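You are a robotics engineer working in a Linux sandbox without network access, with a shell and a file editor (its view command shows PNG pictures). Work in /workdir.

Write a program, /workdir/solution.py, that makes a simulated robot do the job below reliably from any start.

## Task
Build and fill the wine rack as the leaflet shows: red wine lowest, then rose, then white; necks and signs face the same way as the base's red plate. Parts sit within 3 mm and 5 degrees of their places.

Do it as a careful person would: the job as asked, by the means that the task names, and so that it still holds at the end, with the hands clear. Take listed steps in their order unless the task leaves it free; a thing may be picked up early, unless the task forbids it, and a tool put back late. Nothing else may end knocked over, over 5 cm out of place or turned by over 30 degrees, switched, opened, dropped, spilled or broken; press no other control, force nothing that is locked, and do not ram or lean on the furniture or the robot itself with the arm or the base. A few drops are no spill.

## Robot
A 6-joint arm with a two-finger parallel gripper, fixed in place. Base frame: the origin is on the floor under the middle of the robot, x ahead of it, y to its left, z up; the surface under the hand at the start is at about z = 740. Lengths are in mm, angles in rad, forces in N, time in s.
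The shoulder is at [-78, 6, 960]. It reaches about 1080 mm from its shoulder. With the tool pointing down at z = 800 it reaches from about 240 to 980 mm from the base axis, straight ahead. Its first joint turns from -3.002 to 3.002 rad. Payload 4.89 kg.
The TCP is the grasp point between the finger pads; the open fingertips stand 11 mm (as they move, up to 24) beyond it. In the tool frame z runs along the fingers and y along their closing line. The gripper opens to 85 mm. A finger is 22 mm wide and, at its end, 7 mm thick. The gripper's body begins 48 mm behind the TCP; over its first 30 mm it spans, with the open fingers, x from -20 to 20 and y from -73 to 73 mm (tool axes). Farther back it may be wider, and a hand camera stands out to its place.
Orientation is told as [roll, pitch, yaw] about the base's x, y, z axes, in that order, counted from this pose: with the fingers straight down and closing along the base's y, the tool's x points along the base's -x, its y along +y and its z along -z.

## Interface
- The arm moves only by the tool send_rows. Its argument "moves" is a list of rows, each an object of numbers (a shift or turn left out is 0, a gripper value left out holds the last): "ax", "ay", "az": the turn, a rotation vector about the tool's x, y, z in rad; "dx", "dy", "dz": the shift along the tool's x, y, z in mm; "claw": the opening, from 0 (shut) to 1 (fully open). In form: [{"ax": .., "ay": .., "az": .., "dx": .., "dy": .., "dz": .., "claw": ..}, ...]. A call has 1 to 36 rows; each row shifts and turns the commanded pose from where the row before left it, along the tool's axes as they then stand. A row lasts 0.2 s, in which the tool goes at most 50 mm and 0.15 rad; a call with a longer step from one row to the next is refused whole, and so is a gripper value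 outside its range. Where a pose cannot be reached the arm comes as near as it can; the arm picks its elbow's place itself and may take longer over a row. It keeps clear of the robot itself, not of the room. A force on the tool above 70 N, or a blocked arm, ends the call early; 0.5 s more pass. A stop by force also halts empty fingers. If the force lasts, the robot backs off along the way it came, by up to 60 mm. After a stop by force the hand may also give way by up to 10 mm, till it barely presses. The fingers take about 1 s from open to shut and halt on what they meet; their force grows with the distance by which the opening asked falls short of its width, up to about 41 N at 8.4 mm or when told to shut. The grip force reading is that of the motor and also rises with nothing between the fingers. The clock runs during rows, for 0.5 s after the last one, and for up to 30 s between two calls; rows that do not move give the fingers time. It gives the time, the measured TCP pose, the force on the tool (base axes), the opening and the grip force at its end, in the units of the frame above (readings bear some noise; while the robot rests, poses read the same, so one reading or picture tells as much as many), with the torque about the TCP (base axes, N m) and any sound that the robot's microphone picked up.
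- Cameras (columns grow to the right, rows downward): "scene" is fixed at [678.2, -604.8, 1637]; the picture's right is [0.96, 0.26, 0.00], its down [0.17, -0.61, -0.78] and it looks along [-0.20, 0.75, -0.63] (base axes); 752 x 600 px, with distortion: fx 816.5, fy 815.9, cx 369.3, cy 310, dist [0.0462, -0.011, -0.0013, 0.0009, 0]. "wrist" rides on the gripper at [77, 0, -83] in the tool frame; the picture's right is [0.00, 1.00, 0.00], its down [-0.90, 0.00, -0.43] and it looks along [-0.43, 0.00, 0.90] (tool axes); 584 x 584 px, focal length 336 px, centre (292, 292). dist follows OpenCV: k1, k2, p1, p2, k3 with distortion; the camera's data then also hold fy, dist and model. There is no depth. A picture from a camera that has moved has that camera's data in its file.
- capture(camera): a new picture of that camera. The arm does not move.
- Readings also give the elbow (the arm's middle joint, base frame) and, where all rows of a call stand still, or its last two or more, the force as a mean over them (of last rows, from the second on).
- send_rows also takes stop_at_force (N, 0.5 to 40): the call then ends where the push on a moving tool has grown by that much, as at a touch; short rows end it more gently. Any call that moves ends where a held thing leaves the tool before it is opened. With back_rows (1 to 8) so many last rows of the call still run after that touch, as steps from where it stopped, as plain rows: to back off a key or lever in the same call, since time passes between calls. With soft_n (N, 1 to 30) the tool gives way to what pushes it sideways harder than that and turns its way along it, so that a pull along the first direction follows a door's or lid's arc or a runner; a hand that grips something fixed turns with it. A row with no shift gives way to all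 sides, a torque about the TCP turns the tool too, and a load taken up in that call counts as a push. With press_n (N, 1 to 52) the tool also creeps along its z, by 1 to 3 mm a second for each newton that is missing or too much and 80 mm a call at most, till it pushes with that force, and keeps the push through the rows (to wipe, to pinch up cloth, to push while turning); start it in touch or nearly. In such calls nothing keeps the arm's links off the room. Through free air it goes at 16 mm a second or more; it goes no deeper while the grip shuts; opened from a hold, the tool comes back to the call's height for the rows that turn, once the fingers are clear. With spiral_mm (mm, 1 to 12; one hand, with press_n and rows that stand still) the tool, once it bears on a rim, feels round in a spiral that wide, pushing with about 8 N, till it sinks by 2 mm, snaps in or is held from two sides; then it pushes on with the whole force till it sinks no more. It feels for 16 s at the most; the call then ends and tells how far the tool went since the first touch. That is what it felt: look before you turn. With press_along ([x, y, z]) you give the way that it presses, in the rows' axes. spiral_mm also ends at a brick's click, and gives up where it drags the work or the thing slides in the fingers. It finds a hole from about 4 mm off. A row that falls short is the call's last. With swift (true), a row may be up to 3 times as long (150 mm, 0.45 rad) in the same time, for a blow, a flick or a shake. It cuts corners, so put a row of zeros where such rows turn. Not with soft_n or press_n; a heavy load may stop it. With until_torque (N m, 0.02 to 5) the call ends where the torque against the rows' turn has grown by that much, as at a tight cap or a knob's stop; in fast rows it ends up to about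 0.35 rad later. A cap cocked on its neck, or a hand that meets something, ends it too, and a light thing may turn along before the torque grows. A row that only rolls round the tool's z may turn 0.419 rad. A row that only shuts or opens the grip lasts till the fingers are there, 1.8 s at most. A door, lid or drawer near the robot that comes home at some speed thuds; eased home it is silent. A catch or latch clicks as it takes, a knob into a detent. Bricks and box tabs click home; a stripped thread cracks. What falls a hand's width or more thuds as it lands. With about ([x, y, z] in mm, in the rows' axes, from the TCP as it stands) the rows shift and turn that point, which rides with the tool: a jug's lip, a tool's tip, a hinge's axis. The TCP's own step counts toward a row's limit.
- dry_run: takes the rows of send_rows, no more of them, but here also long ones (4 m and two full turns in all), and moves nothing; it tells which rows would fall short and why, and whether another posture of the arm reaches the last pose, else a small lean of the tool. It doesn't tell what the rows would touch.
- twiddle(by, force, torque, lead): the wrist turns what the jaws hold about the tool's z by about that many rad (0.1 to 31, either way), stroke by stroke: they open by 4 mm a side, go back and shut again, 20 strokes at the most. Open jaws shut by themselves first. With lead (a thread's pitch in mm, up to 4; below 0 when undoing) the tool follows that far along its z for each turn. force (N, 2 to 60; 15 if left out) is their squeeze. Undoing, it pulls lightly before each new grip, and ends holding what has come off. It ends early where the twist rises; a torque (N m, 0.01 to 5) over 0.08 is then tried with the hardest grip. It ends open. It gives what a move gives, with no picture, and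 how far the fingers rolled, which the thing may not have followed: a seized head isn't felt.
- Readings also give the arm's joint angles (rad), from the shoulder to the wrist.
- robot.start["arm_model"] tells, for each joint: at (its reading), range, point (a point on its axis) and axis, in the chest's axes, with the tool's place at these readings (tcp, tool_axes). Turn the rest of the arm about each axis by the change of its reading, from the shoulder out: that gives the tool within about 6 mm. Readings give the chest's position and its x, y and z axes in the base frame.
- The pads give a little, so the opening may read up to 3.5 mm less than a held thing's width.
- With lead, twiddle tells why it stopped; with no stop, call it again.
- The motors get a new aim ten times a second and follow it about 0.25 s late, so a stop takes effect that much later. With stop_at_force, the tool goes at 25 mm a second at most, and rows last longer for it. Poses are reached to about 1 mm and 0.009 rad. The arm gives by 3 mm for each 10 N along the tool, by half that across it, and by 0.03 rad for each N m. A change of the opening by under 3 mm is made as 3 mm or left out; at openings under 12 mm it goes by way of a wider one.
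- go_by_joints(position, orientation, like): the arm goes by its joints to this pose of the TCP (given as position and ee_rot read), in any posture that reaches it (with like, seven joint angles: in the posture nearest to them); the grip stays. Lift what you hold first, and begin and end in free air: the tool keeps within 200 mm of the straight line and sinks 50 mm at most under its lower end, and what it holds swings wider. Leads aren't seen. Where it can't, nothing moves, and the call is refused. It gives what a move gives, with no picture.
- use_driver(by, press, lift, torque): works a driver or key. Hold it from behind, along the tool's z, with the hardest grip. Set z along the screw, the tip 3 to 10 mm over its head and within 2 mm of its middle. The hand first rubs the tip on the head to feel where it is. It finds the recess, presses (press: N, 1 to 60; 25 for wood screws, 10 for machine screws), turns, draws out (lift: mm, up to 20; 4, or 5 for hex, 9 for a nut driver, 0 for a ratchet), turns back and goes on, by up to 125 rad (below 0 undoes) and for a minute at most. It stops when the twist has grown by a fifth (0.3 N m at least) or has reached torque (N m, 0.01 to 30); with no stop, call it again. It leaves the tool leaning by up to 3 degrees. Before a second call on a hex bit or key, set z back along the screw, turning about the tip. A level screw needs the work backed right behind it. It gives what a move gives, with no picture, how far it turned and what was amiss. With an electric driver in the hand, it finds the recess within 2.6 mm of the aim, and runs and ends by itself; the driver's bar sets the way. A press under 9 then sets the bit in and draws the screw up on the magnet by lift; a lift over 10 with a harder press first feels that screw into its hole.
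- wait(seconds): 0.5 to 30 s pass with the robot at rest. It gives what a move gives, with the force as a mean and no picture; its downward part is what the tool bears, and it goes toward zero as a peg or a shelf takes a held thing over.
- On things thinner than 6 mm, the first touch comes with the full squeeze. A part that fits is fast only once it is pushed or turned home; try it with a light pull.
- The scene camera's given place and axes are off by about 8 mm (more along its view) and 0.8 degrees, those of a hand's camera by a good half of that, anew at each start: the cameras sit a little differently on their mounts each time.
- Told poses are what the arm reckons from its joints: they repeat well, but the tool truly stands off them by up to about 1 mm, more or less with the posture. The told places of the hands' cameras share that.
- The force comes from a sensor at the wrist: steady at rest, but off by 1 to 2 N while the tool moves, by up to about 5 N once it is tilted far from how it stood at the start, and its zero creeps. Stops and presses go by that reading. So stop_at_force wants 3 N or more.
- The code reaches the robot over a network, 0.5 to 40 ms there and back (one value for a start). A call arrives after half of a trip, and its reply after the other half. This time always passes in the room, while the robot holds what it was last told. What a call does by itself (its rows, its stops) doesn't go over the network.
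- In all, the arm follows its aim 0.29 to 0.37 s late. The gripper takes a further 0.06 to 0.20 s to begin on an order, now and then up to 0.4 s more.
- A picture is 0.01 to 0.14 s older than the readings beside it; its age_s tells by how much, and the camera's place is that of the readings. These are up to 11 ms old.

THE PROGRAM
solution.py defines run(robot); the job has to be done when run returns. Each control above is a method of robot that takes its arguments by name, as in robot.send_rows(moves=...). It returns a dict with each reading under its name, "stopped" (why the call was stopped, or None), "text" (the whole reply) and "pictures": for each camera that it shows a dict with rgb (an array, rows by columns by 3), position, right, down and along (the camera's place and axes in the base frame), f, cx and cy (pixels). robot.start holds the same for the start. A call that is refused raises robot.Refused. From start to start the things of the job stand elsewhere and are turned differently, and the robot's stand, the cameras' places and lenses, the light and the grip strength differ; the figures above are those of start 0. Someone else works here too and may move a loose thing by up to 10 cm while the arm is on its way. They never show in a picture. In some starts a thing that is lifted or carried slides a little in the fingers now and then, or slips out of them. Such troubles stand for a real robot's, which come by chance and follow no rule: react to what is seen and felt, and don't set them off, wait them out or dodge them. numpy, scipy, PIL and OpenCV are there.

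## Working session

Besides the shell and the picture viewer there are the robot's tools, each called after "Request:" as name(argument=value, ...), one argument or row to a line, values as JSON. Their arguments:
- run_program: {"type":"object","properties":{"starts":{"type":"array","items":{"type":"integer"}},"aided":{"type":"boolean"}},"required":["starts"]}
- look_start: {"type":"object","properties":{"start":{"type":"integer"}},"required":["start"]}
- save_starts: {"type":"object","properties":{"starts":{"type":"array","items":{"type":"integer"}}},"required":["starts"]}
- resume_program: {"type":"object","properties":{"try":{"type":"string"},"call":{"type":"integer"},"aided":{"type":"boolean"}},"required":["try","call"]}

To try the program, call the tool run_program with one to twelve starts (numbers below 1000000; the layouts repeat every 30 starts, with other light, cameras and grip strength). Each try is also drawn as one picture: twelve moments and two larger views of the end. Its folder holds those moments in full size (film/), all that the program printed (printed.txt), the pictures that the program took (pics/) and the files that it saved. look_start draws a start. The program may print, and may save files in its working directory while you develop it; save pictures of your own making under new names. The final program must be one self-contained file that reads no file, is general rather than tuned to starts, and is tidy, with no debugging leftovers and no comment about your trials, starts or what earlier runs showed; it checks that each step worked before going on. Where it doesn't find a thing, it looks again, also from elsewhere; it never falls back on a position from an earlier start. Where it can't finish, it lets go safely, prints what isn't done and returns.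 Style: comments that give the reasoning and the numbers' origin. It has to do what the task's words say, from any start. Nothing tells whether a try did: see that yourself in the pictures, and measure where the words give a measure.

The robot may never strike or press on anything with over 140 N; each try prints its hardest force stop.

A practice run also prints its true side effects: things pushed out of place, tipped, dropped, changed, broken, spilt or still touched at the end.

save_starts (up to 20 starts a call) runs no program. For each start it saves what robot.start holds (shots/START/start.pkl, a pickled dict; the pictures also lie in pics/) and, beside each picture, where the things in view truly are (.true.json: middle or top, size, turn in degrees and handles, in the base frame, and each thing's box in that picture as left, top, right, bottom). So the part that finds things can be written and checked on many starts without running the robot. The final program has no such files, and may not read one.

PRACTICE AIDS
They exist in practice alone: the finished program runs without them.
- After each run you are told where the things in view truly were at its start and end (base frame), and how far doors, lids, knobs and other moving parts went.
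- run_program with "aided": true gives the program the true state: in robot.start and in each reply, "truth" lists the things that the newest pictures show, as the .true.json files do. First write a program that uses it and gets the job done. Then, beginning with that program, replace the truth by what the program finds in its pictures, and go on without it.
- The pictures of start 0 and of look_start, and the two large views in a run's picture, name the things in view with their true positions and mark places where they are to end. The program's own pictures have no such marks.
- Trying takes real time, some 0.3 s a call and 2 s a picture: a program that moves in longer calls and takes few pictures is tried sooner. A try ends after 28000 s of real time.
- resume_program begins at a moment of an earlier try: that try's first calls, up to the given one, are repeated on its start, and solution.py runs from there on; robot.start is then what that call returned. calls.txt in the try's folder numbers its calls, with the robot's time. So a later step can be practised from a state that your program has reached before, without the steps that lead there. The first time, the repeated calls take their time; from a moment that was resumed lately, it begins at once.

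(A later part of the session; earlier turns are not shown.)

```bash
cd /workdir && cat src/60_arm.py src/70_space.py
```

```text
# ---------------------------------------------------------------- moving the arm

ROW = np.array([46.0, 0.138])  # a row's shift and turn, a little under the limits of 50 mm and 0.15 rad
MAX_ROWS = 36


class Setback(Exception):
    """A step went wrong in a way that another try may mend; `place` is where things may have changed."""

    def __init__(self, message, place=None):
        super().__init__(message)
        self.place = place


def eased(poses, pace):
    """Runs of row poses along a path, each of which starts and ends slowly and fits a call."""
    steps = np.array([gap(a, b) for a, b in zip(poses, poses[1:])])
    length = np.r_[0, np.cumsum((steps / ROW).max(1) + 1e-6)] / pace
    count = int(np.ceil(length[-1] / (MAX_ROWS - 4)))
    rows = np.arange(np.ceil(length[-1] / count) + 2)
    speed = np.minimum(np.minimum(rows + 1, len(rows) - rows), 3)
    runs = []
    for k in range(count):
        marks = np.interp((k + np.cumsum(speed) / speed.sum()) * length[-1] / count, length, range(len(poses)))
        before = np.minimum(marks.astype(int), len(poses) - 2)
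        runs.append([blend(poses[i], poses[i + 1], mark - i) for i, mark in zip(before, marks)])
    return runs


class Arm:
    """Turns poses into rows."""

    def __init__(self, robot):
        self.robot, self.reading = robot, robot.start
        # Rows add to the commanded pose, which no reading tells. It is taken to be the
        # measured one, so that errors cannot add up, unless the tool presses on something.
        self.aim = self.pose

    @property
    def pose(self):
        return frame(self.reading["position"], Rotation.from_euler("xyz", self.reading["ee_rot"]).as_matrix() @ DOWN)

    @property
    def joints(self):
        return np.delete(self.reading["joint angles"], 2)  # the third of the seven stands still

    @property
    def opening(self):
        return float(np.clip(self.reading["gripper_width"], 0, MAX_OPENING))

    @property
    def force(self):
        return np.array(self.reading["contact_force"])

    def send(self, poses, opening=None, **options):
        """One call through these poses; returns why it was stopped, or None."""
        rows = []
        for a, b in zip([self.aim] + poses, poses):
            step = inverse(a) @ b
            rows.append(dict(zip(("dx", "dy", "dz", "ax", "ay", "az"),
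                                 map(float, [*step[:3, 3], *turn_of(step[:3, :3])]))))
        if opening is not None:
            rows[0]["claw"] = opening / MAX_OPENING
        self.reading = self.robot.send_rows(moves=rows, **options)
        pressing = not self.reading["stopped"] and "stop_at_force" in options and gap(self.pose, poses[-1])[0] > 1.5
        self.aim = poses[-1] if pressing else self.pose
        return self.reading["stopped"]

    def follow(self, legs, opening=None, pace=1.0):
        """Goes along legs (lists of poses) through free air, slowing down between them; says if it arrived."""
        calls, last = [[]], self.aim
        for leg in legs:
            for run in eased([last] + leg, pace):
                if len(calls[-1]) + len(run) >= MAX_ROWS:
                    calls.append([])
                calls[-1] += run
            last = leg[-1]
        calls[-1].append(last)  # a still row, so that a picture finds the arm at rest
        for poses in calls:
            stopped, opening = self.send(poses, opening), None
            if stopped:
                raise Setback(f"the arm was stopped: {stopped}", self.pose[:3, 3])
            if np.any(np.greater(gap(self.pose, poses[-1]), (6, 0.05))):
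                print("SHORT", self.joints.round(2), [line for line in self.reading["text"].split("\n") if "reach" in line], np.round(gap(self.pose, poses[-1]), 2))  #DEV
                return False
        return True

    def line(self, goal, pace=0.6):
        if not self.follow([[goal]], None, pace):
            raise Setback("the arm fell short of its aim")

    def feel(self, goal, step=5.0, force=5.0):
        """Goes straight toward the goal till something resists; returns why it stopped, or None."""
        start = self.aim
        shift, angle = gap(start, goal)
        count = int(np.clip(np.ceil(max(shift / step, angle / 0.03)), 1, MAX_ROWS))
        return self.send([blend(start, goal, (k + 1) / count) for k in range(count)], stop_at_force=force)

    def grip(self, opening):
        """Drives the fingers; the second row covers the gripper's delay of up to 0.6 s."""
        self.send([self.aim] * 2, opening)

    def look(self, lens):
        return View(self.robot.capture(camera="wrist")["pictures"]["wrist"], self.opening, lens)


# ---------------------------------------------------------------- keeping clear

CAMERA_BOXES = [((60, -20, -124), (98, 20, -82)), ((35, -12, -128), (62, 12, -100))]  # with its bracket
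# Least distances to other things: they grow with the doubt about each shape.
PAD_GAP, HAND_GAP, ARM_GAP, TRAVEL_GAP = 1.5, 4.0, 10.0, 20.0


def box_points(low, high, pitch):
    axes = [np.linspace(a, b, int(np.ceil((b - a) / pitch)) + 1) for a, b in zip(low, high)]
    return np.array(list(itertools.product(*axes)))


@functools.lru_cache(maxsize=None)
def hand_points(opening):
    """Points of the hand, closer together than a part is thick, and the gap that each needs."""
    points = np.vstack([box_points(low, high, 15) for low, high in [*hand_boxes(opening), *CAMERA_BOXES]])
    return points, np.where(points[:, 2] > fingertip(opening) - 39, PAD_GAP, HAND_GAP)


@functools.lru_cache(maxsize=None)
def load_points(kind, pitch=16):
    """Points on a part, in its own axes."""
    thing = Thing(kind, np.eye(4))
    if not thing.is_bottle:
        return box_points(thing.low, thing.high, pitch)
    z, angle = np.meshgrid(np.linspace(0, BOTTLE_LENGTH, 12), np.linspace(0, 2 * np.pi, 8, endpoint=False))
    radius = np.interp(z, *BOTTLE_SIDE.T)
    return np.dstack([radius * np.cos(angle), radius * np.sin(angle), z]).reshape(-1, 3)


def over(part, things):
    """Those of the things that keep a part from being lifted: it is raised past the deepest joint."""
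    points = np.vstack([apply(part.pose, load_points(part.kind, 10)) + height * EZ for height in (25, 45)])
    return [t for t in things if t is not part and norm(t.middle - part.middle) < 350 and t.distance(points).min() < -2]


def arm_balls(q):
    """The tool's pose, and balls (centre, radius) that cover the links, as side views show them."""
    tool, elbow, end, first, second = arm_points(q)
    aside, ahead, axis = unit(first - end), unit(second - first), tool[:3, 2]
    links = [(HUB + 138 * aside, elbow + 138 * aside, 54, 11), (elbow - 20 * aside, elbow + 160 * aside, 62, 4),
             (elbow, end, 43, 12), (end - 25 * aside, first, 42, 6), (first - 25 * ahead, second, 42, 5),
             (second - 25 * axis, tool[:3, 3] - 112 * axis, 40, 7)]
    return tool, np.vstack([np.c_[np.linspace(a, b, count), np.full(count, radius)] for a, b, radius, count in links])


LONG_LINKS = 26  # the first balls, up to the forearm's end: the hand itself can run into these


def straight(pose, by, pitch=22.0):
    """Joint angles along a straight shift, or None where it is out of reach."""
    path = []
    for share in np.linspace(0, 1, int(norm(by) / pitch) + 2):
        q = joints_for(shifted(pose, share * by))
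        if q is None or (path and np.abs(q - path[-1]).max() > 0.5):
            return None
        path.append(q)
    return path


class Sweep:
    """The room that hand, arm and load take along a path of joint angles.

    `load` is a held thing with its pose in the tool frame. Distances are told
    beyond the gaps above, and only up to FAR.
    """
    FAR = 25.0

    def __init__(self, path, opening, load=None):
        tools, self.balls = map(np.array, zip(*map(arm_balls, path)))
        local, gaps = hand_points(round(opening))
        if load is not None:
            held = apply(load[1], load_points(load[0].kind))
            local, gaps = np.vstack([local, held]), np.r_[gaps, np.zeros(len(held))]
        self.hand = local @ tools[:, :3, :3].transpose(0, 2, 1) + tools[:, None, :3, 3]
        self.points = np.concatenate([self.hand, self.balls[..., :3]], 1).reshape(-1, 3)
        self.gaps = np.tile(np.r_[gaps, self.balls[0, :, 3] + ARM_GAP], len(path))
        self.lowest = self.points[:, 2] - self.gaps
        # By dry_run, the farther the arm turns to the left, the less its body lets it lean back.
        self.behind = min(UPPER_ARM * (q[1] + 0.5 - 0.26 * q[0]) for q in path)

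    def to_room(self, table):
        """Distance to the walls, the robot's body and the arm's own long links."""
        links = self.balls[:, None, :LONG_LINKS]
        own = (norm(self.hand[:, ::13, None] - links[..., :3]) - links[..., 3]).min() - 2 * ARM_GAP
        inward, offsets = table.fence
        walls = ((self.points[:, :2] @ inward.T - offsets).min(1) - self.gaps).min() + table.leeway
        return min(self.FAR, self.behind, own, walls)

    def to(self, thing):
        middle, size = thing.middle, (thing.high - thing.low) / 2
        near = self.lowest < middle[2] + np.abs(thing.pose[2, :3]) @ size + self.FAR
        points, gaps = self.points[near], self.gaps[near]
        near = norm(points - middle) - gaps < norm(size) + self.FAR
        return min(self.FAR, (thing.distance(points[near]) - gaps[near]).min()) if near.any() else self.FAR


class Space:
    """Ways for the arm past what stands on the table."""

    def __init__(self, table, things):
        self.table, self.things = table, things

    def room(self, path, opening, load=None, floor=0.0):
        """The least distance to anything; the hand and its load also keep `floor` above the table."""
        sweep = Sweep(path, opening, load)
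        lowest = min(sweep.lowest.min(), sweep.hand[..., 2].min() - floor) - self.table.z
        return min([lowest, sweep.to_room(self.table)] + [sweep.to(thing) for thing in self.things])

    def exits(self, pose, opening, load, floor):
        """Ways from a pose straight up (or up and inward, where reach runs out) into free air."""
        here = joints_for(pose)
        if here is None:
            return []
        allowed = min(0.0, self.room([here], opening, load)) - 1
        inward = -unit((pose[:3, 3] - HUB) * [1, 1, 0])
        ways, path = [], [here]
        for _ in range(10):
            if self.room(path[-1:], opening, load, floor) >= TRAVEL_GAP:
                ways.append(path)
            for step in (40 * EZ, 35 * EZ + 25 * inward, 25 * EZ + 45 * inward):
                more = straight(pose, step)
                if more and self.room(more, opening, load) >= allowed:
                    pose, path = shifted(pose, step), path + more[1:]
                    break
            else:
                break
        return ways

    def route(self, start, goal, opening, load=None, floors=(0.0,)):
        """Legs of poses from start to goal: up, across by the joints, and down. None if there is no way."""
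        for floor in floors:
            pairs = itertools.product(self.exits(start, opening, load, floor), self.exits(goal, opening, load, floor))
            for up, down in sorted(pairs, key=lambda pair: len(pair[0]) ** 2 + len(pair[1]) ** 2):
                # These joint steps move no point of the hand by much over 30 mm.
                count = int(np.abs((down[-1] - up[-1]) / [0.04, 0.04, 0.06, 0.1, 0.1, 0.15]).max()) + 2
                across = list(np.linspace(up[-1], down[-1], count))
                if all(self.room(across[k::3], opening, load, floor) >= TRAVEL_GAP - 1 for k in range(min(3, count))):
                    return [[arm_points(q)[0] for q in leg[1:]] for leg in (up, across, down[::-1]) if len(leg) > 1]
        return None
```

```bash
cd /workdir && cat src/80_look.py src/90_job.py
```

```text
# ---------------------------------------------------------------- looking round

TABLE_Z = 740.0  # as the task gives it
UNSEEN = 290.0  # before the survey, the hand keeps above the leaflet's height
# The survey's rings round the arm's first axis: radius, the hand's turn and its outward lean.
# The turns differ so that the camera's mount can be fitted; the lean shows the far side.
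RINGS = [(440, 1.4, 0.0), (590, -0.9, 0.0), (790, 2.5, 0.0), (720, 0.0, 0.25)]
SIGHT = unit(np.array([-0.17, 0, 1.0]))  # through the middle of the picture's free part, in tool axes
SPINS = np.radians(np.arange(0, 360, 30))
FACED = ("base", "red sign", "black sign")  # these have a front, which is their -y
HALF_TURN = frame(axes=turn(EZ * np.pi))


def camera_pose(eye, axes):
    return frame(eye - axes @ MOUNT[:3, 3], axes)


def effort(a, b):
    """Roughly how many rows it takes from one set of joint angles to another."""
    return norm((a - b) * [14, 14, 10, 7, 7, 7])


class Scout:
    """Keeps the model of the table true to what the camera sees."""

    def __init__(self, robot):
        self.arm, self.lens = Arm(robot), Lens()
        self.table = Table(TABLE_Z, self.arm.pose[:3, 3])
        self.things = []
        self.space = Space(self.table, self.things)
        self.built = {}  # each part in the rack, with its place in the base's axes
        self.load = None  # the held part, with its pose in the tool frame
        self.random = np.random.default_rng(0)
        self.table.learn(View(robot.start["pictures"]["wrist"], self.arm.opening, self.lens))

    @property
    def base(self):
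        return next((t for t in self.things if t.kind == "base"), None)

    @property
    def rack(self):
        return [self.base, *self.built]

    @property
    def everything(self):
        return self.things + ([self.load[0]] if self.load else [])

    def group(self, thing):
        """What moves as one with a thing."""
        return self.rack if thing is self.base else [thing]

    def missing(self):
        have = [t.kind for t in self.everything]
        return {kind: count - have.count(kind) for kind, count in STOCK.items() if count > have.count(kind)}

    def look(self):
        view = self.arm.look(self.lens)
        if self.load:
            self.load[0].pose = view.tool @ self.load[1]
        return view

    def travel(self, goal, opening=None, floors=(BOTTLE_LENGTH, 0.0)):
        """Goes to a pose, if there is a way: over the bottles' height if it can, in case one was moved."""
        legs = self.space.route(self.arm.pose, goal, opening or self.arm.opening, self.load, floors)
        return bool(legs) and self.arm.follow(legs, opening, 0.8 if self.load else 1.0)

    def snapshot(self, pose, floors=(BOTTLE_LENGTH, 0.0)):
        """A picture of the table from a pose, in a list that is empty if there is no way there."""
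        roomy = self.space.room([joints_for(pose)], self.arm.opening, self.load) >= TRAVEL_GAP
        if not (roomy and self.travel(pose, None, floors)):
            return []
        view = self.look()
        if self.load:
            view.mask(self.load[0].corners())
        return [view]

    def survey(self, phase):
        """Pictures of the whole table from 510 mm above it and 210 mm apart, the nearest first."""
        todo, views = [], []
        for radius, spin, lean in RINGS:
            for angle in np.arange(-2.8 + phase * 210 / radius, 2.8, 210 / radius):
                eye = np.array([HUB[0] + radius * np.cos(angle), radius * np.sin(angle), TABLE_Z + 510])
                pose = camera_pose(eye, turn(EZ * (angle + spin)) @ turn(-EY * lean) @ DOWN)
                q = joints_for(pose)
                todo += [(eye, pose, q)] if q is not None and strain(q) < np.inf else []
        while True:
            here = self.arm.joints
            todo.sort(key=lambda item: effort(item[2], here))
            for k, (eye, pose, _) in enumerate(todo):
                new = self.snapshot(pose, (UNSEEN,)) if self.table.inside(eye) > (-40 if views else -250) else []
                if new:
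                    views += new
                    self.table.learn(new[0])
                    del todo[k]
                    break
            else:
                return views

    def view_of(self, target, offset, near=None):
        """A picture of a point from about this offset; nearer to the arm's foot where reach runs out."""
        here = self.arm.joints if near is None else near
        for back in range(0, 400, 50):
            eye = target + offset - back * unit((target + offset - HUB) * [1, 1, 0])
            sight, options = unit(target - eye), []
            for spin in SPINS:
                axes = turn(EZ * spin) @ DOWN
                pose = camera_pose(eye, turn_onto(axes @ SIGHT, sight) @ axes)
                q = joints_for(pose)
                if q is not None and strain(q) == 0:
                    options.append((effort(q, here), pose))
            for _, pose in sorted(options, key=lambda option: option[0])[:4]:
                views = self.snapshot(pose)
                if views:
                    return views
        return []

    def add(self, things, views):
        for thing in things:
            self.things.append(thing)
            thing.faced = thing.kind not in FACED or self.face(thing, views)

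    def register(self, views, low, high, lens=None):
        """Forgets what the views show to be gone from between two corners of the table, and finds what is missing."""
        def shown(thing):
            within = np.all((thing.middle[:2] > low + 60) & (thing.middle[:2] < high - 60))
            return within and support(thing, views, self.things)[1] > 60

        if self.built and shown(self.base):
            if not self.locate(self.rack, views):
                snap(self.rack, views, self.things, {0: 20, 1: 20, 5: 0.1}, np.eye(3))
                self.locate(self.rack, views)
            self.audit(views)
        for thing in [t for t in self.things if t not in (self.rack if self.built else [])]:
            if shown(thing) and not self.locate([thing], views, extra=0 if thing.kind == "leaflet" else SURE):
                self.things.remove(thing)
        if not self.things:  # at first all stands upright
            self.add(find(self.table, views, self.missing(), [], low, high, lens), views)
        while self.missing():
            thing = find_fallen(self.table, views, self.missing(), self.things, self.random)
            found = [thing] if thing else find(self.table, views, self.missing(), self.things, low, high)
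            if not found:
                break
            self.add(found, views)
            for thing in found: print("   found", thing.kind, thing.middle.round(), thing.pose[2, :3].round(2), thing.level)  #DEV

    def take_stock(self):
        """Surveys the table; once more, from other places, if something is missing."""
        for phase in (0.0, 0.5):
            views = self.survey(phase)
            fresh = self.lens.doubt > 3 and len(views) > 2
            if fresh:
                calibrate_by_features(self.lens, views)
                self.lens.doubt = 3.0
                for view in views:
                    view.mask_hand()
            if views and self.table.samples:
                self.register(views, self.table.hull.min(0) - 60, self.table.hull.max(0) + 60,
                              self.lens if fresh else None)
            if not self.missing():
                return

    def search(self, place):
        """Looks round a place where something has changed, and then everywhere if need be."""
        centre, views = np.r_[place[:2], self.table.z + 30], []
        for angle in bearing(centre) + (self.random.random() + np.arange(5)) * 0.4 * np.pi:
            offset = np.array([130 * np.cos(angle), 130 * np.sin(angle), 410])
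            views += self.view_of(centre, offset) or self.view_of(centre, offset + 120 * EZ)
        if views:
            self.register(views, centre[:2] - 300, centre[:2] + 300)
        if self.missing():
            self.take_stock()

    def locate(self, group, views, spread=None, extra=0.0):
        """Fits a rigid group anew; leaves it as it was, and says so, if it isn't there."""
        before = [t.pose for t in group]
        if spread is None:
            spread = ON_TABLE if group[0].level else IN_PLACE
        if group[0].is_bottle and not group[0].upright:  # its long contour would hold it at any place along itself
            snap(group, views, self.everything, {2: 14}, before[0][:3, :3])
        refine([group], views, self.everything, spread, widths=(4, 2.5, 1.5, 1))
        share, count = self.support(group, views)
        print("   locate", group[0].kind, len(group), round(share, 2), count, np.round(gap(before[0], group[0].pose), 3))  #DEV
        if share > needed_support(group[0]) + extra:
            return True
        for thing, pose in zip(group, before):
            thing.pose = pose
        return False

    def support(self, group, views):
        shares, counts = np.array([support(t, views, self.everything) for t in group]).T
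        return shares @ counts / max(counts.sum(), 1), counts.sum()

    def confirm(self, thing, views):
        """Fits a thing anew. The newest view must agree by itself, as it may have moved since the others."""
        group = self.group(thing)
        found = self.locate(group, views)
        share, count = self.support(group, views[-1:])
        if not found or (count > 40 and share < needed_support(thing) - 0.1):
            raise Setback(f"the {thing.kind} is not where it was", thing.middle)

    def inspect(self, views):
        """Checks that nothing else in these views has been moved."""
        for thing in [t for t in self.things if t not in self.built and t.kind != "leaflet"]:
            share, count = self.support(self.group(thing), views)
            if count > 60 and share < needed_support(thing) - 0.12:
                self.confirm(thing, views)

    def seated(self, part, views, allowed):
        """Whether a part in the rack is down in its notches or cradles, and this near to its place.

        The model keeps the play that it has taken up, so that the next part is aimed by the base and not by it.
        """
        before = part.pose
        if not part.is_bottle:  # on a chamfer it would stand 4 mm high at one end at least
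            if not self.locate([part], views, IN_PLACE) or np.abs((part.corners() - Thing(part.kind, before).corners())[:, 2]).max() > 3.2:
                return False
            print("   seat", np.abs((part.corners() - Thing(part.kind, before).corners())[:, 2]).max().round(1))  #DEV
            part.pose = before
        found, right = self.locate([part], views, SEATED), Thing(part.kind, self.base.pose @ self.built[part])
        axes = self.base.pose[:3, :3]  #DEV
        print("   sits", part.kind, found, np.round(axes.T @ (part.middle - right.middle), 2), round(gap(part.pose, before)[1], 3))  #DEV
        return found and norm(part.middle - right.middle) < allowed and gap(part.pose, before)[1] < 0.05

    def audit(self, views, newest=None):
        """Measures the rack's topmost parts; one that sits badly counts as loose again.

        The task allows 3 mm. A new bottle, which nothing guides along itself, has to do better to
        leave room for the measurement's error; if a second try does no better, a little less is asked.
        """
        for part in reversed(list(self.built)):
            if over(part, list(self.built)) or support(part, views, self.everything)[1] < 40:
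                continue
            strict = part is newest and part.is_bottle
            if not self.seated(part, views, min(1.7 + 0.4 * part.misfits, 2.8) if strict else 2.8):
                print(f"The {part.kind} does not sit well.")
                part.misfits += 1
                del self.built[part]

    def face(self, thing, views, last_resort=False):
        """Turns the model so that its front has the red plate or the lettering, if the views show which."""
        front, back = face_marks(self.table, thing, views, self.things)
        print("   marks", thing.kind, front, back)  #DEV
        if last_resort and (front is None) != (back is None):  # a blank face tells where the other is
            front, back = (2 - back, back) if front is None else (front, 2 - front)
        if max(front or 0, back or 0) < 1:
            return False
        if (back or 0) > (front or 0):
            thing.pose = thing.pose @ HALF_TURN
        return True

    def ensure_faced(self, thing):
        """Looks at a thing's long sides, the nearer first, till its front is known."""
        views = []
        toward = thing.pose[:3, 1] * np.sign(thing.pose[:3, 1] @ (HUB - thing.middle))
        for out, up in ((170, 240), (-170, 240), (110, 260), (-110, 260), (200, 340), (-200, 340)):
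            new = [] if thing.faced else self.view_of(
                thing.middle + np.sign(out) * thing.high[1] * toward, out * toward + up * EZ)
            if new:
                views += new
                self.confirm(thing, views)
                thing.faced = self.face(thing, views)
        thing.faced = thing.faced or self.face(thing, views, last_resort=True)
        if not thing.faced:
            raise Setback(f"the front of the {thing.kind} does not show", thing.middle)


# ---------------------------------------------------------------- doing the job

IN_HAND = np.array([3, 0.7, 2, 0.004, 0.04, 0.004])  # a part can slide and turn along the pads, hardly across
PATIENCE = 24  # moves and setbacks allowed for one step of the leaflet
TOUCH, PUSH = 8.0, 20.0  # N: to find the seat, and to get a part down a chamfer on which it sticks


class GiveUp(Exception):
    """The job cannot be finished."""


class Builder(Planner):
    """Carries out the planner's moves and checks each stage."""

    def __init__(self, robot):
        super().__init__(robot)
        self.move = None  # the move in hand
        self.puts = 0  # how often the held part was tried at its goal

    def holds(self):
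        return -4.5 < self.arm.opening - self.move.grasp.width < 2  # the pads give by up to 3.5 mm

    def view_from_above(self, thing, near=None):
        height = max(self.table.z + 380 - thing.middle[2], 260)
        return self.view_of(thing.middle, 70 * unit((HUB - thing.middle) * [1, 1, 0]) + height * EZ, near)

    def pick(self):
        """Looks from above, then from close by, feels its way in and grips the part."""
        part, grasp = self.move.part, self.move.grasp
        views = self.view_from_above(part, joints_for(backed(part.pose @ grasp.pose, BACK)))
        if views:
            self.confirm(part, views)
            self.inspect(views)
        if not self.travel(backed(part.pose @ grasp.pose, BACK), grasp.opening):
            self.shunned.append(part.pose @ grasp.pose)
            raise Setback(f"there is no way to the {part.kind}")
        self.confirm(part, views + [self.look()])
        tool = part.pose @ grasp.pose
        self.arm.line(backed(tool, BACK - 25))
        met = self.arm.feel(tool)
        if not met:
            self.arm.grip(0)
        print("   gripped", met, self.arm.opening, self.arm.reading["grasp_force"], self.arm.force, np.round(gap(tool, self.arm.pose), 3))  #DEV
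        if met or not self.holds():
            self.arm.grip(grasp.opening)
            self.arm.line(backed(tool, BACK), pace=0.3)
            self.shunned.append(tool)
            raise Setback(f"the grip on the {part.kind} failed", part.middle)
        return tool

    def lift(self, tool):
        """Takes up the gripped part. What the hand missed `tool` by stays in the grip, except across the pads."""
        miss = inverse(self.arm.pose) @ tool
        miss = frame(miss[:3, 3] * [1, 0, 1], turn(turn_of(miss[:3, :3]) * EY))
        self.things.remove(self.move.part)
        self.move.part.moves += 1
        self.load, self.puts = (self.move.part, miss @ inverse(self.move.grasp.held)), 0
        self.arm.line(shifted(self.arm.pose, HOVER * EZ), pace=0.2)

    def measure_grip(self, view):
        """Fits the held part in a picture; if it has slid far, it is sought first."""
        part, axes = self.load[0], view.tool[:3, :3]
        expected, fits = Thing(part.kind, part.pose), []
        for ranges in ({}, {0: 14, 2: 12, 4: 0.12}, {0: 24, 2: 18, 4: 0.3}):
            part.pose = expected.pose
            if ranges:
                snap([part], [view], [], ranges, axes)
            refine([[part]], [view], [], IN_HAND, axes, widths=(4, 2.5, 1.5, 1))
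            fits.append((support(part, [view], [])[0] - 0.05 * len(fits), part.pose))
            if fits[-1][0] > needed_support(part) + 0.25:
                break
        share, part.pose = max(fits, key=lambda fit: fit[0])
        print("   in hand", [round(f[0], 2) for f in fits], np.round(axes.T @ (part.middle - expected.middle), 2), np.round(axes.T @ turn_of(part.pose[:3, :3] @ expected.pose[:3, :3].T), 3))  #DEV
        if not self.holds() or share < needed_support(part) - 0.1:
            raise Setback(f"the {part.kind} is not in the fingers as it was")
        self.load = (part, inverse(view.tool) @ part.pose)

    def sight(self):
        """One picture measures both the held part and the rack, so the arm's and the camera's errors cancel."""
        view = self.look()
        self.measure_grip(view)
        if self.move.place is not None and self.support(self.rack, [view])[1] > 40:
            self.confirm(self.base, [view])
        return view

    def put(self):
        """Sets the held part down at the move's goal, which for a place in the rack follows the base."""
        part, place, width = self.load[0], self.move.place, self.move.grasp.width
        self.puts += 1

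        def goal():
            return self.move.goal if place is None else self.base.pose @ place

        def tool(height):
            return shifted(goal() @ spin @ inverse(self.load[1]), height * EZ)

        leg, spin = self.best_put(part, goal(), inverse(self.load[1]), width, self.fixed, self.loose)
        if spin is None or leg.blockers:
            raise Setback(f"there is no room to set the {part.kind} down")
        for way in self.space.exits(tool(HOVER), width, self.load, BOTTLE_LENGTH)[:1]:
            if self.travel(arm_points(way[-1])[0]):
                self.inspect([self.sight()])
        if not self.travel(tool(HOVER)):
            self.shunned.append(tool(0))
            raise Setback(f"there is no way to set the {part.kind} down")
        for _ in range(3):
            self.sight()
            print("   off", np.round(tool(HOVER)[:3, 3] - self.arm.pose[:3, 3], 2), round(gap(tool(HOVER), self.arm.pose)[1], 4))  #DEV
            self.arm.line(tool(26), pace=0.2)
            self.arm.feel(tool(-4), 2.0, TOUCH)
            print("   down", np.round(self.arm.pose[:3, 3] - tool(0)[:3, 3], 2), self.arm.force)  #DEV
            if place is not None and not part.is_bottle and self.arm.pose[2, 3] > tool(2.5)[2, 3]:
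                self.arm.feel(tool(-8), 2.0, PUSH)
                print("   pushed", np.round(self.arm.pose[:3, 3] - tool(0)[:3, 3], 2), self.arm.force)  #DEV
            if self.arm.pose[2, 3] < tool(3.2)[2, 3]:
                break
            self.arm.line(tool(HOVER), pace=0.2)
        else:
            raise Setback(f"the {part.kind} does not go home", goal()[:3, 3])
        part.pose, part.level = goal() @ spin, place is None
        self.let_go()
        if place is None:
            self.confirm(part, self.view_from_above(part) or [self.look()])
        else:
            views = self.view_of(part.middle, 260 * EZ) or [self.look()]
            self.confirm(self.base, views)
            part.pose, self.built[part] = goal() @ spin, place
            self.audit(views, part)

    def let_go(self):
        self.arm.grip(release_opening(self.move.grasp.width))
        self.things.append(self.load[0])
        self.load = None
        self.arm.line(backed(self.arm.pose, LEAVE), pace=0.3)

    def put_back(self):
        """Lowers the held part by feel onto a free spot, or else where it is; returns the place."""
        part, width = self.load[0], self.move.grasp.width
        ups = [rest.up for rest in sorted(rests(part.kind), key=lambda rest: abs(rest.up[0]))]  # on end last
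        for spot in (spot for up in ups for spot in self.free_spots(part, up)[:40]):
            leg, spin = self.best_put(part, spot, inverse(self.load[1]), width, self.fixed, self.loose)
            if spin is not None and not leg.blockers:
                if self.travel(shifted(spot @ spin @ inverse(self.load[1]), 70 * EZ)):
                    break
        while not self.arm.feel(shifted(self.arm.pose, -100 * EZ)) and self.arm.pose[2, 3] > self.table.z + 30:
            pass
        part.pose, part.level = self.arm.pose @ self.load[1], False
        square(part, self.table)
        self.let_go()
        return part.middle

    def drag(self):
        """Slides the base over the table by its cleat."""
        self.arm.line(shifted(self.arm.pose, self.move.goal[:3, 3] - self.base.pose[:3, 3]), pace=0.15)
        self.base.pose = self.move.goal
        self.arm.grip(self.move.grasp.opening)
        self.arm.line(backed(self.arm.pose, LEAVE), pace=0.3)
        self.confirm(self.base, self.view_from_above(self.base) or [self.look()])

    def advance(self):
        """Makes one move toward the leaflet's next step."""
        if self.base is None:
            self.take_stock()
        if self.base is None:
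            raise GiveUp("the base was not found")
        self.ensure_faced(self.base)
        steps = self.steps_left()
        kind = steps[0][0]
        if not any(t.kind == kind for t in self.loose):
            self.take_stock()
        for thing in [t for t in self.loose if t.kind == kind and abs(t.pose[2, 1]) < 0.3]:
            self.ensure_faced(thing)
        self.move = self.choose(steps)
        if self.move.cost == np.inf:
            raise GiveUp(f"no {kind} can be brought to its place")
        print(" ==", len(self.built), self.move.part.kind, self.move.place is not None, "t", round(self.arm.reading["clock"]), "cost", round(self.move.cost, 2), round(self.move.grasp.cost, 2), self.move.goal[2, :3].round())  #DEV
        tool = self.pick()
        if self.move.part is self.base:
            self.drag()
        else:
            self.lift(tool)
            self.put()

    def recover(self, setback):
        """Finds out what is in the hand and what has changed on the table."""
        place = setback.place
        if self.load:
            self.arm.grip(0)
            if self.arm.opening < 8:  # half of the thinnest part
                print(f"The {self.load[0].kind} has slipped out.")
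                place, self.load = self.arm.pose[:3, 3], None
                self.arm.robot.wait(seconds=3)  # for it to stop rolling
        elif self.arm.reading["grasp_force"] > 10 and self.arm.opening > 8:  # stopped while dragging the base
            self.arm.grip(release_opening(self.arm.opening))
        if place is not None:
            self.search(place)

    def build(self):
        setback, most, tries = None, -1, 0
        while not self.base or self.steps_left() or setback:
            most, tries = (len(self.built), 0) if len(self.built) > most else (most, tries + 1)
            if tries > PATIENCE:
                raise GiveUp("too many tries have failed")
            try:
                if setback:
                    self.recover(setback)
                elif not self.load:
                    self.advance()
                elif self.puts < 2 and self.holds():
                    self.put()
                else:
                    self.search(self.put_back())
                setback = None
            except Setback as new:
                print(f"Setback: {new}.")
                print("   at", len(self.built), self.arm.pose[:3, 3].round(), self.arm.opening)  #DEV
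                setback = new

    def withdraw(self):
        """Puts down what is held, and takes the hand up into free air."""
        if self.load:
            self.put_back()
        for way in self.space.exits(self.arm.pose, self.arm.opening, None, UNSEEN)[:1]:
            self.travel(arm_points(way[-1])[0])


def run(robot):
    builder = Builder(robot)
    try:
        builder.build()
        print("The rack is built and filled.")
    except (GiveUp, robot.Refused) as reason:
        left = [kind for kind, _ in builder.steps_left()] if builder.base else ["everything"]
        print(f"Stopped, as {reason}. Not done: {', '.join(left)}.")
    try:
        builder.withdraw()
    except Setback as setback:
        print(f"The hand may not be clear: {setback}.")
```

```bash
cd /workdir && cat src/85_plan.py
```

```text
# ---------------------------------------------------------------- the leaflet

LEVEL_PITCH, RAIL_Z, BOARD_Z, BOTTLE_Z = 78.0, 24.0, 48.0, 72.0  # from the notches' and cradles' depths
BOTTLE_FOOT_Y = 102.0  # measured in the leaflet's drawing from above


def leaflet_steps(base):
    """The kinds of part in their order, each with its place in the base's axes (front is -y).

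    Of two like parts the farther goes first, so that the hand need not reach over the other.
    """
    far = 1.0 if base.pose[:3, 0] @ (base.middle - HUB) > 0 else -1.0
    steps = []
    for level, wine in enumerate(WINES):
        z = level * LEVEL_PITCH
        steps += [("oak rail", level_frame(0, RAIL_Y, z + RAIL_Z, 0)),
                  ("dark rail", level_frame(0, -RAIL_Y, z + RAIL_Z, 0))]
        steps += [(wine, frame((side * CRADLE_X, BOTTLE_FOOT_Y, z + BOTTLE_Z), turn(EX * np.pi / 2)))
                  for side in (far, -far)]
        steps += [("side board", level_frame(side * BOARD_X, 0, z + BOARD_Z, np.pi / 2)) for side in (far, -far)]
    top = len(WINES) * LEVEL_PITCH + RAIL_Z
    return steps + [("black sign", level_frame(0, RAIL_Y, top, 0)), ("red sign", level_frame(0, -RAIL_Y, top, 0))]


# ---------------------------------------------------------------- grasps

BACK = 85.0  # the empty hand comes in from this far along its fingers
LEAVE = 45.0  # and draws back this far after letting go
HOVER = 34.0  # a part is measured this high over its place; the deepest joint overlaps by 20 mm
# `pose` is the tool's in the part's axes as the hand comes in, `held` once the pads have squared the part.
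Grasp = collections.namedtuple("Grasp", "cost pose held opening width")


def pinch(cost, centre, axes, opening, width, roll=0.0):
    """A grasp with the pads' working middle, 12 mm beyond the TCP, at this point."""
    rolled = turn(EX * roll) @ axes
    return Grasp(cost, frame(centre - 12 * rolled[:, 2], rolled), frame(centre - 12 * axes[:, 2], axes), opening, width)


def turned(grasp, by):
    return grasp._replace(pose=by @ grasp.pose, held=by @ grasp.held)


def top_grasps(thing):
    """Across a bar's thickness, from above, with the camera toward -x: it sees about 95 mm along the bar."""
    if "sign" in thing.kind:  # a sign has no notch on top, so its end must show
        places = [(-30, 0), (-48, 1), (-66, 3)]
    elif thing.kind == "side board":
        places = [(0, 0), (-25, 1), (12, 1)]
    else:  # a rail is full height only between its cradles and beside its notches
        places = [(0, 0), (-70, 4)]
    # Beyond the reach of the upright hand it leans over the bar, which then tips into the pads.
    styles = [(10, 29, 0, 0), (4, 23, 0, 2.5)] + [
        (7, (THICK + 24 * np.sin(roll)) / np.cos(roll) + 9, side * roll, 4 + 10 * roll)
        for roll in np.radians([12, 22, 32, 40]) for side in (-1, 1)]
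    for (x, extra), lean, (deep, opening, roll, odd) in itertools.product(
            places, np.radians([0, 15, -15, 30, -30, 45, -45]), styles):
        if roll == 0 or abs(lean) < 0.3:
            yield pinch(extra + odd + 4 * abs(lean), np.array([x, 0, thing.high[2] - deep]),
                        turn(EY * lean) @ DOWN, opening, THICK, roll)


def under_grasps(thing):
    """For a bar that has landed upside down."""
    return [turned(grasp, upside_down(thing)) for grasp in top_grasps(thing)]


def side_grasps(thing):
    """Across the height of a bar that lies on its side, where both of its edges are straight.

    The fingertips' lowest corner stays 3 mm short of the far face, or more where the bar leans.
    """
    places = {"side board": (25, 72)}.get(thing.kind, (35, 66, 108) if "sign" in thing.kind else (72, 108))
    height, sideways = thing.high[2], np.array([EX, EZ, -EY]).T
    for x, lean, spin, (reach, spare, odd) in itertools.product(
            (0, *places, *np.negative(places)), np.radians([0, 22, -22, 45, -45]), (0, np.pi),
            ((5, 13, 0), (5, 7, 1.5), (1, 8, 2.5), (-2, 7, 4))):
        axes = turn(EZ * lean) @ sideways @ turn(EZ * spin)
        tip = (reach - 11 * abs(np.sin(lean))) / np.cos(lean)
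        centre = np.array([x, 0, height / 2]) + (tip + 12 - fingertip(height)) * axes[:, 2]
        if abs(lean) < 0.5 or reach > 0:
            yield pinch(abs(x) / 30 + odd, centre, axes, height + spare, height)


def body_grasps(_):
    """Across a bottle's body near its centre of weight, at an angle to its axis.

    The steeper the angle, the higher the grasp must be for the palm to pass the shoulder.
    The camera is on the side where the bottle slants away from it.
    """
    for (angle, z, cost), (opening, odd) in itertools.product(
            [(90, 80, 0), (76, 84, 0.2), (62, 88, 0.4), (53, 96, 1.2), (45, 100, 2), (104, 76, 0.5), (118, 72, 1)],
            [(74, 0), (60, 3)]):
        for spin in [0] * (angle <= 90) + [np.pi] * (angle >= 90):
            axes = turn(-EY * np.radians(angle)) @ DOWN @ turn(EZ * spin)
            yield pinch(cost + odd, z * EZ + 9 * axes[:, 2], axes, opening, 2 * BOTTLE_R)


def cap_grasps(_):
    """Only to move a standing bottle, whose weight then hangs below the pads.

    The arm reaches farthest with the hand about 65 degrees off the vertical, and with the fingertips.
    """
    for angle, short in itertools.product(np.radians([0, 15, 30, 45, 60, 70]), (0, 6)):
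        axes = turn(-EY * angle) @ DOWN
        yield pinch(3 * angle + short / 3, 166 * EZ - short * axes[:, 2], axes, 50, 2 * CAP_R)


def cleat_grasps(_):
    """On a cleat of the base, with the fingertips 3 mm over its plate."""
    for y, lean, yaw in itertools.product((0, 25, -25), np.radians([0, 20, -20]), (np.pi / 2, -np.pi / 2)):
        yield pinch(abs(y) / 25 + 4 * abs(lean), np.array([BOARD_X, y, PLATE + 15 + 10 * abs(lean)]),
                    turn(EZ * yaw) @ turn(EY * lean) @ DOWN, 30, THICK)


@functools.lru_cache(maxsize=None)
def grasps(kind, *families):
    """These families' grasps, or those that can set a part in the rack; the best first."""
    thing, found = Thing(kind, np.eye(4)), []
    for family in families or [body_grasps if thing.is_bottle else top_grasps]:
        for grasp in family(thing):
            points, gaps = hand_points(round(grasp.width))
            if thing.distance(apply(grasp.held, points[gaps > PAD_GAP])).min() > 0:  # only the pads may touch
                found += [grasp, turned(grasp, HALF_TURN)] if "sign" in kind else [grasp]
    return sorted(found, key=lambda grasp: grasp.cost)


def alike(thing):
    """The turns about its own z that leave a part as it was."""
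    if thing.is_bottle:
        return [frame(axes=turn(EZ * angle)) for angle in np.radians(np.arange(0, 360, 12))]
    return [np.eye(4)] if "sign" in thing.kind else [np.eye(4), HALF_TURN]


# A way to rest on the table: the moves that the rack is then still away, the part's
# own direction that points up, the grasps that bring it there and those that lead on.
Rest = collections.namedtuple("Rest", "moves up grasps onward")


def rests(kind):
    """A fallen bar can't be set upright in one go, as a finger would be under it. With the hand
    slanted along it, it is stood on its end; there a slanted grasp across its thickness is free."""
    final = grasps(kind)
    handy = [grasp for grasp in final if grasp.cost < 2.5]
    if kind in WINES:
        return [Rest(1, -EX, final, handy), Rest(2, EZ, grasps(kind, cap_grasps), handy + grasps(kind, cap_grasps))]

    def slanted(options):
        return [grasp for grasp in options if abs(grasp.held[0, 2]) > 0.6 and grasp.cost < 4.5]

    side, under = grasps(kind, side_grasps), grasps(kind, under_grasps)
    signs = (1, -1) if "sign" in kind else (1,)
    return ([Rest(1, EZ, final, handy)]
            + [Rest(2, sign * EX, grasps(kind, side_grasps, under_grasps), slanted(final)) for sign in signs]
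            + [Rest(3, sign * EY, side, slanted(side)) for sign in signs] + [Rest(3, -EZ, under, slanted(under))])


def backed(tool, by):
    return shifted(tool, -by * tool[:3, 2])


def release_opening(width):
    return width + 11


# ---------------------------------------------------------------- choosing the next move

# A stretch of a move: its cost, the loose things in its way, and the room that it needs.
Leg = collections.namedtuple("Leg", "cost blockers sweep")
NO_LEG = Leg(np.inf, [], None)
# A part's move to a goal pose; `place` is set if that is in the rack.
Move = collections.namedtuple("Move", "cost part grasp goal place legs", defaults=(None,) * 4 + ((),))
NO_MOVE = Move(np.inf)
DETOUR = 9.0  # the cost of an extra move, on the scale on which a 15 degree lean costs 1


def cheapest(moves):
    return min([NO_MOVE, *moves], key=lambda move: move.cost)


class Track:
    """The room that a thing needs as it is slid over the table, with some to spare."""

    def __init__(self, thing, by, spare):
        shares = np.linspace(0, 1, int(norm(by) / 20) + 2)[1:]
        self.points = np.vstack([apply(thing.pose, load_points(thing.kind)) + share * by for share in shares])
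        self.spare = spare

    def to(self, thing):
        return thing.distance(self.points).min() - self.spare


class Planner(Scout):
    """Chooses what to move next, by which grasp, and where to."""

    def __init__(self, robot):
        super().__init__(robot)
        self.shunned = []  # tool poses that were tried and failed
        self.in_reach = {}  # parts that the full rack leaves within reach, with the pose checked

    @property
    def leaflet(self):
        return [t for t in self.things if t.kind == "leaflet"]

    @property
    def fixed(self):
        return self.rack + self.leaflet

    @property
    def loose(self):
        fixed = self.fixed
        return [t for t in self.things if t not in fixed]

    def steps_left(self):
        return [(kind, place) for kind, place in leaflet_steps(self.base)
                if not any(np.allclose(place[:3, 3], taken[:3, 3]) for taken in self.built.values())]

    def leg(self, tool, back, opening, part, fixed, loose, margin=0.0):
        """The cost of coming to a tool pose along the fingers and leaving it upward, or the reverse."""
        if tool[2, 2] > 0.02 or any(np.all(np.less(gap(tool, other), (6, 0.1))) for other in self.shunned):
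            return NO_LEG
        along = straight(tool, -back * tool[:3, 2])
        up = along and straight(tool, HOVER * EZ)
        if not up:
            return NO_LEG
        path = along + up[1:]
        sweep = Sweep(path, opening)
        room = sweep.to_room(self.table) if sweep.lowest.min() > self.table.z else -1.0
        for thing in fixed:
            room = room if room < margin or thing is part else min(room, sweep.to(thing))
        if room < margin:
            return NO_LEG
        rooms = {thing: sweep.to(thing) for thing in loose if thing is not part}
        blockers = [thing for thing in rooms if rooms[thing] < 0]
        room = min([room] + [r for r in rooms.values() if r >= 0])
        tight = max(0, 9 - room) / 3 + max(0, self.table.z + 4 - sweep.lowest.min()) / 4
        return Leg(tight + max(map(strain, path)) + DETOUR * len(blockers), blockers, sweep)

    def best_put(self, part, goal, held, width, fixed, loose):
        """The best leg to set a part at the goal, and the turn of the part that it takes."""
        best = (NO_LEG, None)
        for spin in alike(part):
            tool = goal @ spin @ held
            uneven = 4 * abs(tool[2, 1])  # a level grip lets go evenly
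            if uneven < best[0].cost:
                leg = self.leg(tool, LEAVE, release_opening(width), part, fixed, loose)
                if leg.cost + uneven < best[0].cost:
                    best = (leg._replace(cost=leg.cost + uneven), spin)
        return best

    def best_pick(self, part, grasp, fixed, loose, margin=0.0):
        """The best leg to take a part by a grasp, and that grasp as turned for it."""
        best = (NO_LEG, None)
        for spin in alike(part):
            tool = part.pose @ spin @ grasp.pose
            uneven = 4 * abs(tool[2, 1]) * part.is_bottle
            if uneven < best[0].cost:
                leg = self.leg(tool, BACK, grasp.opening, part, fixed, loose, margin)
                if leg.cost + uneven < best[0].cost:
                    best = (leg._replace(cost=leg.cost + uneven), turned(grasp, spin))
        return best

    def best_move(self, parts, goal, options, picks=None):
        """The cheapest move of one of the parts to the goal; `picks` keeps results for further goals."""
        best, fixed, loose, picks = NO_MOVE, self.fixed, self.loose, {} if picks is None else picks
        points = apply(goal, load_points(parts[0].kind))
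        there = [t for t in loose if t.distance(points).min() < 3]
        hindering = {part: over(part, loose) + [t for t in there if t is not part]
                     for part in parts if not over(part, fixed)}
        for (k, grasp), part in itertools.product(enumerate(options), hindering):
            # What the rack would shut off is used up first.
            bias = grasp.cost + (2.0 if part in self.in_reach else 0.0) + DETOUR * len(hindering[part])
            if bias >= best.cost:
                continue
            if (k, part) not in picks:
                picks[k, part] = self.best_pick(part, grasp, fixed, loose)
            pick, chosen = picks[k, part]
            if bias + pick.cost < best.cost:
                put, _ = self.best_put(part, goal, grasp.held, grasp.width, fixed, loose)
                if bias + pick.cost + put.cost < best.cost:
                    legs = pick._replace(blockers=hindering[part] + pick.blockers), put
                    best = Move(bias + pick.cost + put.cost, part, chosen, goal, None, legs)
        return best

    def can_take(self, part, options, obstacles, margin):
        """Whether a part can be taken by one of these grasps with so much room to spare."""
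        spins = alike(part)[::2 if part.is_bottle and part.upright else 1]
        return not over(part, obstacles) and any(
            self.leg(part.pose @ spin @ grasp.pose, BACK, grasp.opening, part, obstacles, [], margin).cost < 4
            for grasp in options for spin in spins)

    def fixed_after(self, steps):
        return self.fixed + [Thing(kind, self.base.pose @ place) for kind, place in steps]

    def free_spots(self, part, up):
        """Poses on the table for a part with this side up, the roomiest and handiest first."""
        low, cell = self.table.hull.min(0), 10.0
        grid = np.dstack(np.meshgrid(*map(np.arange, low, self.table.hull.max(0), (cell, cell)), indexing="ij"))
        points = np.dstack([grid, np.full(grid.shape[:2], self.table.z + 15)])
        inside = np.array([self.table.inside(p) for p in grid.reshape(-1, 2)]).reshape(grid.shape[:2])
        # Keep well off the edge, over which a thing could roll or topple, and off the growing rack.
        clear = np.min([inside - (10 if up[2] else 60)] + [t.distance(points) - (45 if t is self.base else 0)
                                                           for t in self.things if t is not part], 0)
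        yaws = [0.0] if part.is_bottle and up[2] else np.radians(np.arange(0, 360, 30))
        centres = grid[::3, ::3].reshape(-1, 2)
        reach = norm(centres - HUB[:2])
        scored = []
        for yaw in yaws:
            pose = level_frame(0, 0, self.table.z, yaw) @ part.resting(up)
            cells = np.round((centres[:, None] + apply(pose, load_points(part.kind))[:, :2] - low) / cell).astype(int)
            room = clear[tuple(np.clip(cells, 0, np.array(clear.shape) - 1).transpose(2, 0, 1))].min(1)
            score = np.minimum(room, 90) - 0.15 * np.abs(reach - 620)
            score[(room < 24) | (reach < 380) | (reach > 900)] = -np.inf
            for _ in range(12 if len(yaws) > 1 else 40):
                k = score.argmax()
                if score[k] > -np.inf:
                    scored.append((score[k], shifted(pose, [*centres[k], 0])))
                    score[norm(centres - centres[k]) < 65] = -np.inf
        return [pose for _, pose in sorted(scored, key=lambda item: -item[0])]

    def move_aside(self, part, rest, good):
        """A move of the part to a rest on a free spot of which `good` approves."""
        best, picks, tried = NO_MOVE, {}, 0
        if part.is_bottle and rest.up[2] and not part.upright:  # it would swing round in a grip on its cap
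            return NO_MOVE
        for count, spot in enumerate(self.free_spots(part, rest.up)):
            move = self.best_move([part], spot, rest.grasps, picks)
            if all(pick.cost == np.inf for pick, _ in picks.values()):
                break
            if move.cost < best.cost - 1 and good(Thing(part.kind, spot)):
                best = move
            tried += best.cost < np.inf
            if tried > 12 or (tried > 5 and not best.legs[1].blockers) or count > 80:
                break
        return best

    def stow(self, part, steps, sweeps=()):
        """A move of the part to where it is out of these sweeps' way and stays within reach.

        It stands upright there if it can; a bar is not left on its end.
        """
        full = self.fixed_after(steps)
        ways = rests(part.kind)[::-1] if part.is_bottle else [rest for rest in rests(part.kind) if not rest.up[0]]
        for rest in ways:
            move = self.move_aside(part, rest, lambda thing: all(sweep.to(thing) > 10 for sweep in sweeps)
                                   and self.can_take(thing, rest.onward, full, 10))
            if move.cost < np.inf:
                return move
        return NO_MOVE

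    def detour(self, parts, goal, best):
        """A move on the table after which a part allows a grasp that its place needs, if that beats `best`."""
        fixed, loose, kind = self.fixed, self.loose, parts[0].kind
        finals = [(grasp.cost + self.best_put(parts[0], goal, grasp.held, grasp.width, fixed, [])[0].cost, grasp)
                  for grasp in grasps(kind)]
        least = min(cost for cost, _ in finals)
        handy = [grasp for cost, grasp in finals if cost < least + 3]
        for rest, part in itertools.product(rests(kind), parts):
            others = fixed + [t for t in loose if t is not part]
            onward = handy if rest.moves == 1 else grasps(kind) if part.is_bottle else rest.onward
            if least + rest.moves * DETOUR < best.cost:
                move = self.move_aside(part, rest, lambda thing: self.can_take(thing, onward, others, 3))
                best = cheapest([best, move._replace(cost=move.cost + least + rest.moves * DETOUR)])
        return best

    def base_move(self, steps):
        """The shortest drag of the base that brings all its places within reach, if they are not."""
        base, loose, leaflet = self.base, self.loose, self.leaflet
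        upper = [(Thing(kind, np.eye(4)), place) for kind, place in steps[-8:] if kind not in WINES]

        def serves(pose):
            return all(any(grasp.cost + self.best_put(part, pose @ place, grasp.held, THICK, leaflet, [])[0].cost < 5
                           for grasp in grasps(part.kind) if grasp.cost < 4) for part, place in upper[::-1])

        best = NO_MOVE
        for angle in [] if serves(base.pose) else bearing(base.middle) + np.radians([0, 20, -20, 40, -40, 60, -60]):
            way = -np.array([np.cos(angle), np.sin(angle), 0])
            far = next((d for d in range(25, 351, 25) if serves(shifted(base.pose, d * way))), None)
            if far is None or min(map(self.table.inside, base.corners() + far * way)) < 20:
                continue
            track, goal = Track(base, far * way, 10), shifted(base.pose, far * way)
            if any(track.to(t) < 0 for t in leaflet):
                continue
            slide = Leg(far / 50, [t for t in loose if track.to(t) < 0], track)
            for grasp in grasps("base", cleat_grasps):
                bias = slide.cost + DETOUR * len(slide.blockers) + grasp.cost
                if bias < best.cost:
                    pick, chosen = self.best_pick(base, grasp, leaflet, loose)
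                    put = self.leg(goal @ chosen.held, LEAVE, grasp.opening, base, leaflet, loose) if chosen else NO_LEG
                    best = cheapest([best, Move(bias + pick.cost + put.cost, base, chosen, goal, None, (pick, put, slide))])
        return best

    def endangered(self, steps):
        """The later parts that the next step would put out of reach."""
        for part in self.loose:
            if part in self.in_reach and gap(self.in_reach[part], part.pose)[0] < 5:
                continue
            self.in_reach.pop(part, None)
            options = [grasp for rest in rests(part.kind) for grasp in rest.grasps if rest.up[0] or rest.up[2] > 0]
            if part.is_bottle and not part.upright:
                options = grasps(part.kind)
            last = max([k for k, step in enumerate(steps) if step[0] == part.kind], default=0)
            if self.can_take(part, options, self.fixed_after(steps[:last]), 5):
                self.in_reach[part] = part.pose
            elif (part.kind != steps[0][0] and not self.can_take(part, options, self.fixed_after(steps[:1]), 5)
                  and self.can_take(part, options, self.fixed, 0)):
                yield part

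    def step_move(self, kind, place):
        """The move that does a step, or the first of several that lead there."""
        goal, parts = self.base.pose @ place, [t for t in self.loose if t.kind == kind]
        parts = [t for t in parts if over(self.base, [t]) or t.middle[2] > self.table.z + 125] or parts
        faced = [t for t in parts if t.faced]
        move = self.best_move(faced, goal, grasps(kind))._replace(place=place) if faced else NO_MOVE
        return self.detour(parts, goal, move) if move.cost > DETOUR + 2 else move

    def next_move(self, steps):
        """The next move toward the first of these steps, which may be one that only clears the way."""
        move = NO_MOVE if self.built else self.base_move(steps)
        for part in list(self.endangered(steps)):
            move = move if move.cost < np.inf or part.moves > 3 else self.stow(part, steps)
        move = move if move.cost < np.inf else self.step_move(*steps[0])
        sweeps = []
        for _ in range(4):
            blockers = [thing for leg in move.legs for thing in leg.blockers]
            if not blockers:
                return move
            sweeps += [leg.sweep for leg in move.legs]
            move = self.stow(blockers[0], steps, sweeps)
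        return NO_MOVE

    def passable(self, move):
        """Whether the arm has ways to the part and, with it, to the goal; shuns the end to which it has none."""
        part, grasp = move.part, move.grasp
        pick = part.pose @ grasp.pose
        if not self.space.route(self.arm.pose, backed(pick, BACK), grasp.opening):
            self.shunned.append(pick)
            return False
        if part is self.base:
            return True
        put = move.goal @ self.best_put(part, move.goal, grasp.held, grasp.width, self.fixed, self.loose)[1] @ grasp.held
        space, load = Space(self.table, [t for t in self.things if t is not part]), (part, inverse(grasp.held))
        if space.route(shifted(pick, HOVER * EZ), shifted(put, HOVER * EZ), grasp.width, load):
            return True
        self.shunned.append(put if space.exits(shifted(pick, HOVER * EZ), grasp.width, load, 0.0) else pick)
        return False

    def choose(self, steps):
        """The next move for which the arm has a way. Only if there is none may the hand pass the table's edge."""
        for self.table.leeway in (0.0, 30.0, 70.0):
            for _ in range(12):
                if any(t.kind == steps[0][0] for t in self.loose):
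                    move = self.next_move(steps)
                else:  # it may be hidden under another
                    move = cheapest(self.stow(t, steps) for t in self.loose if not t.level)
                if move.cost == np.inf:
                    break
                if self.passable(move):
                    return move
        return NO_MOVE
```

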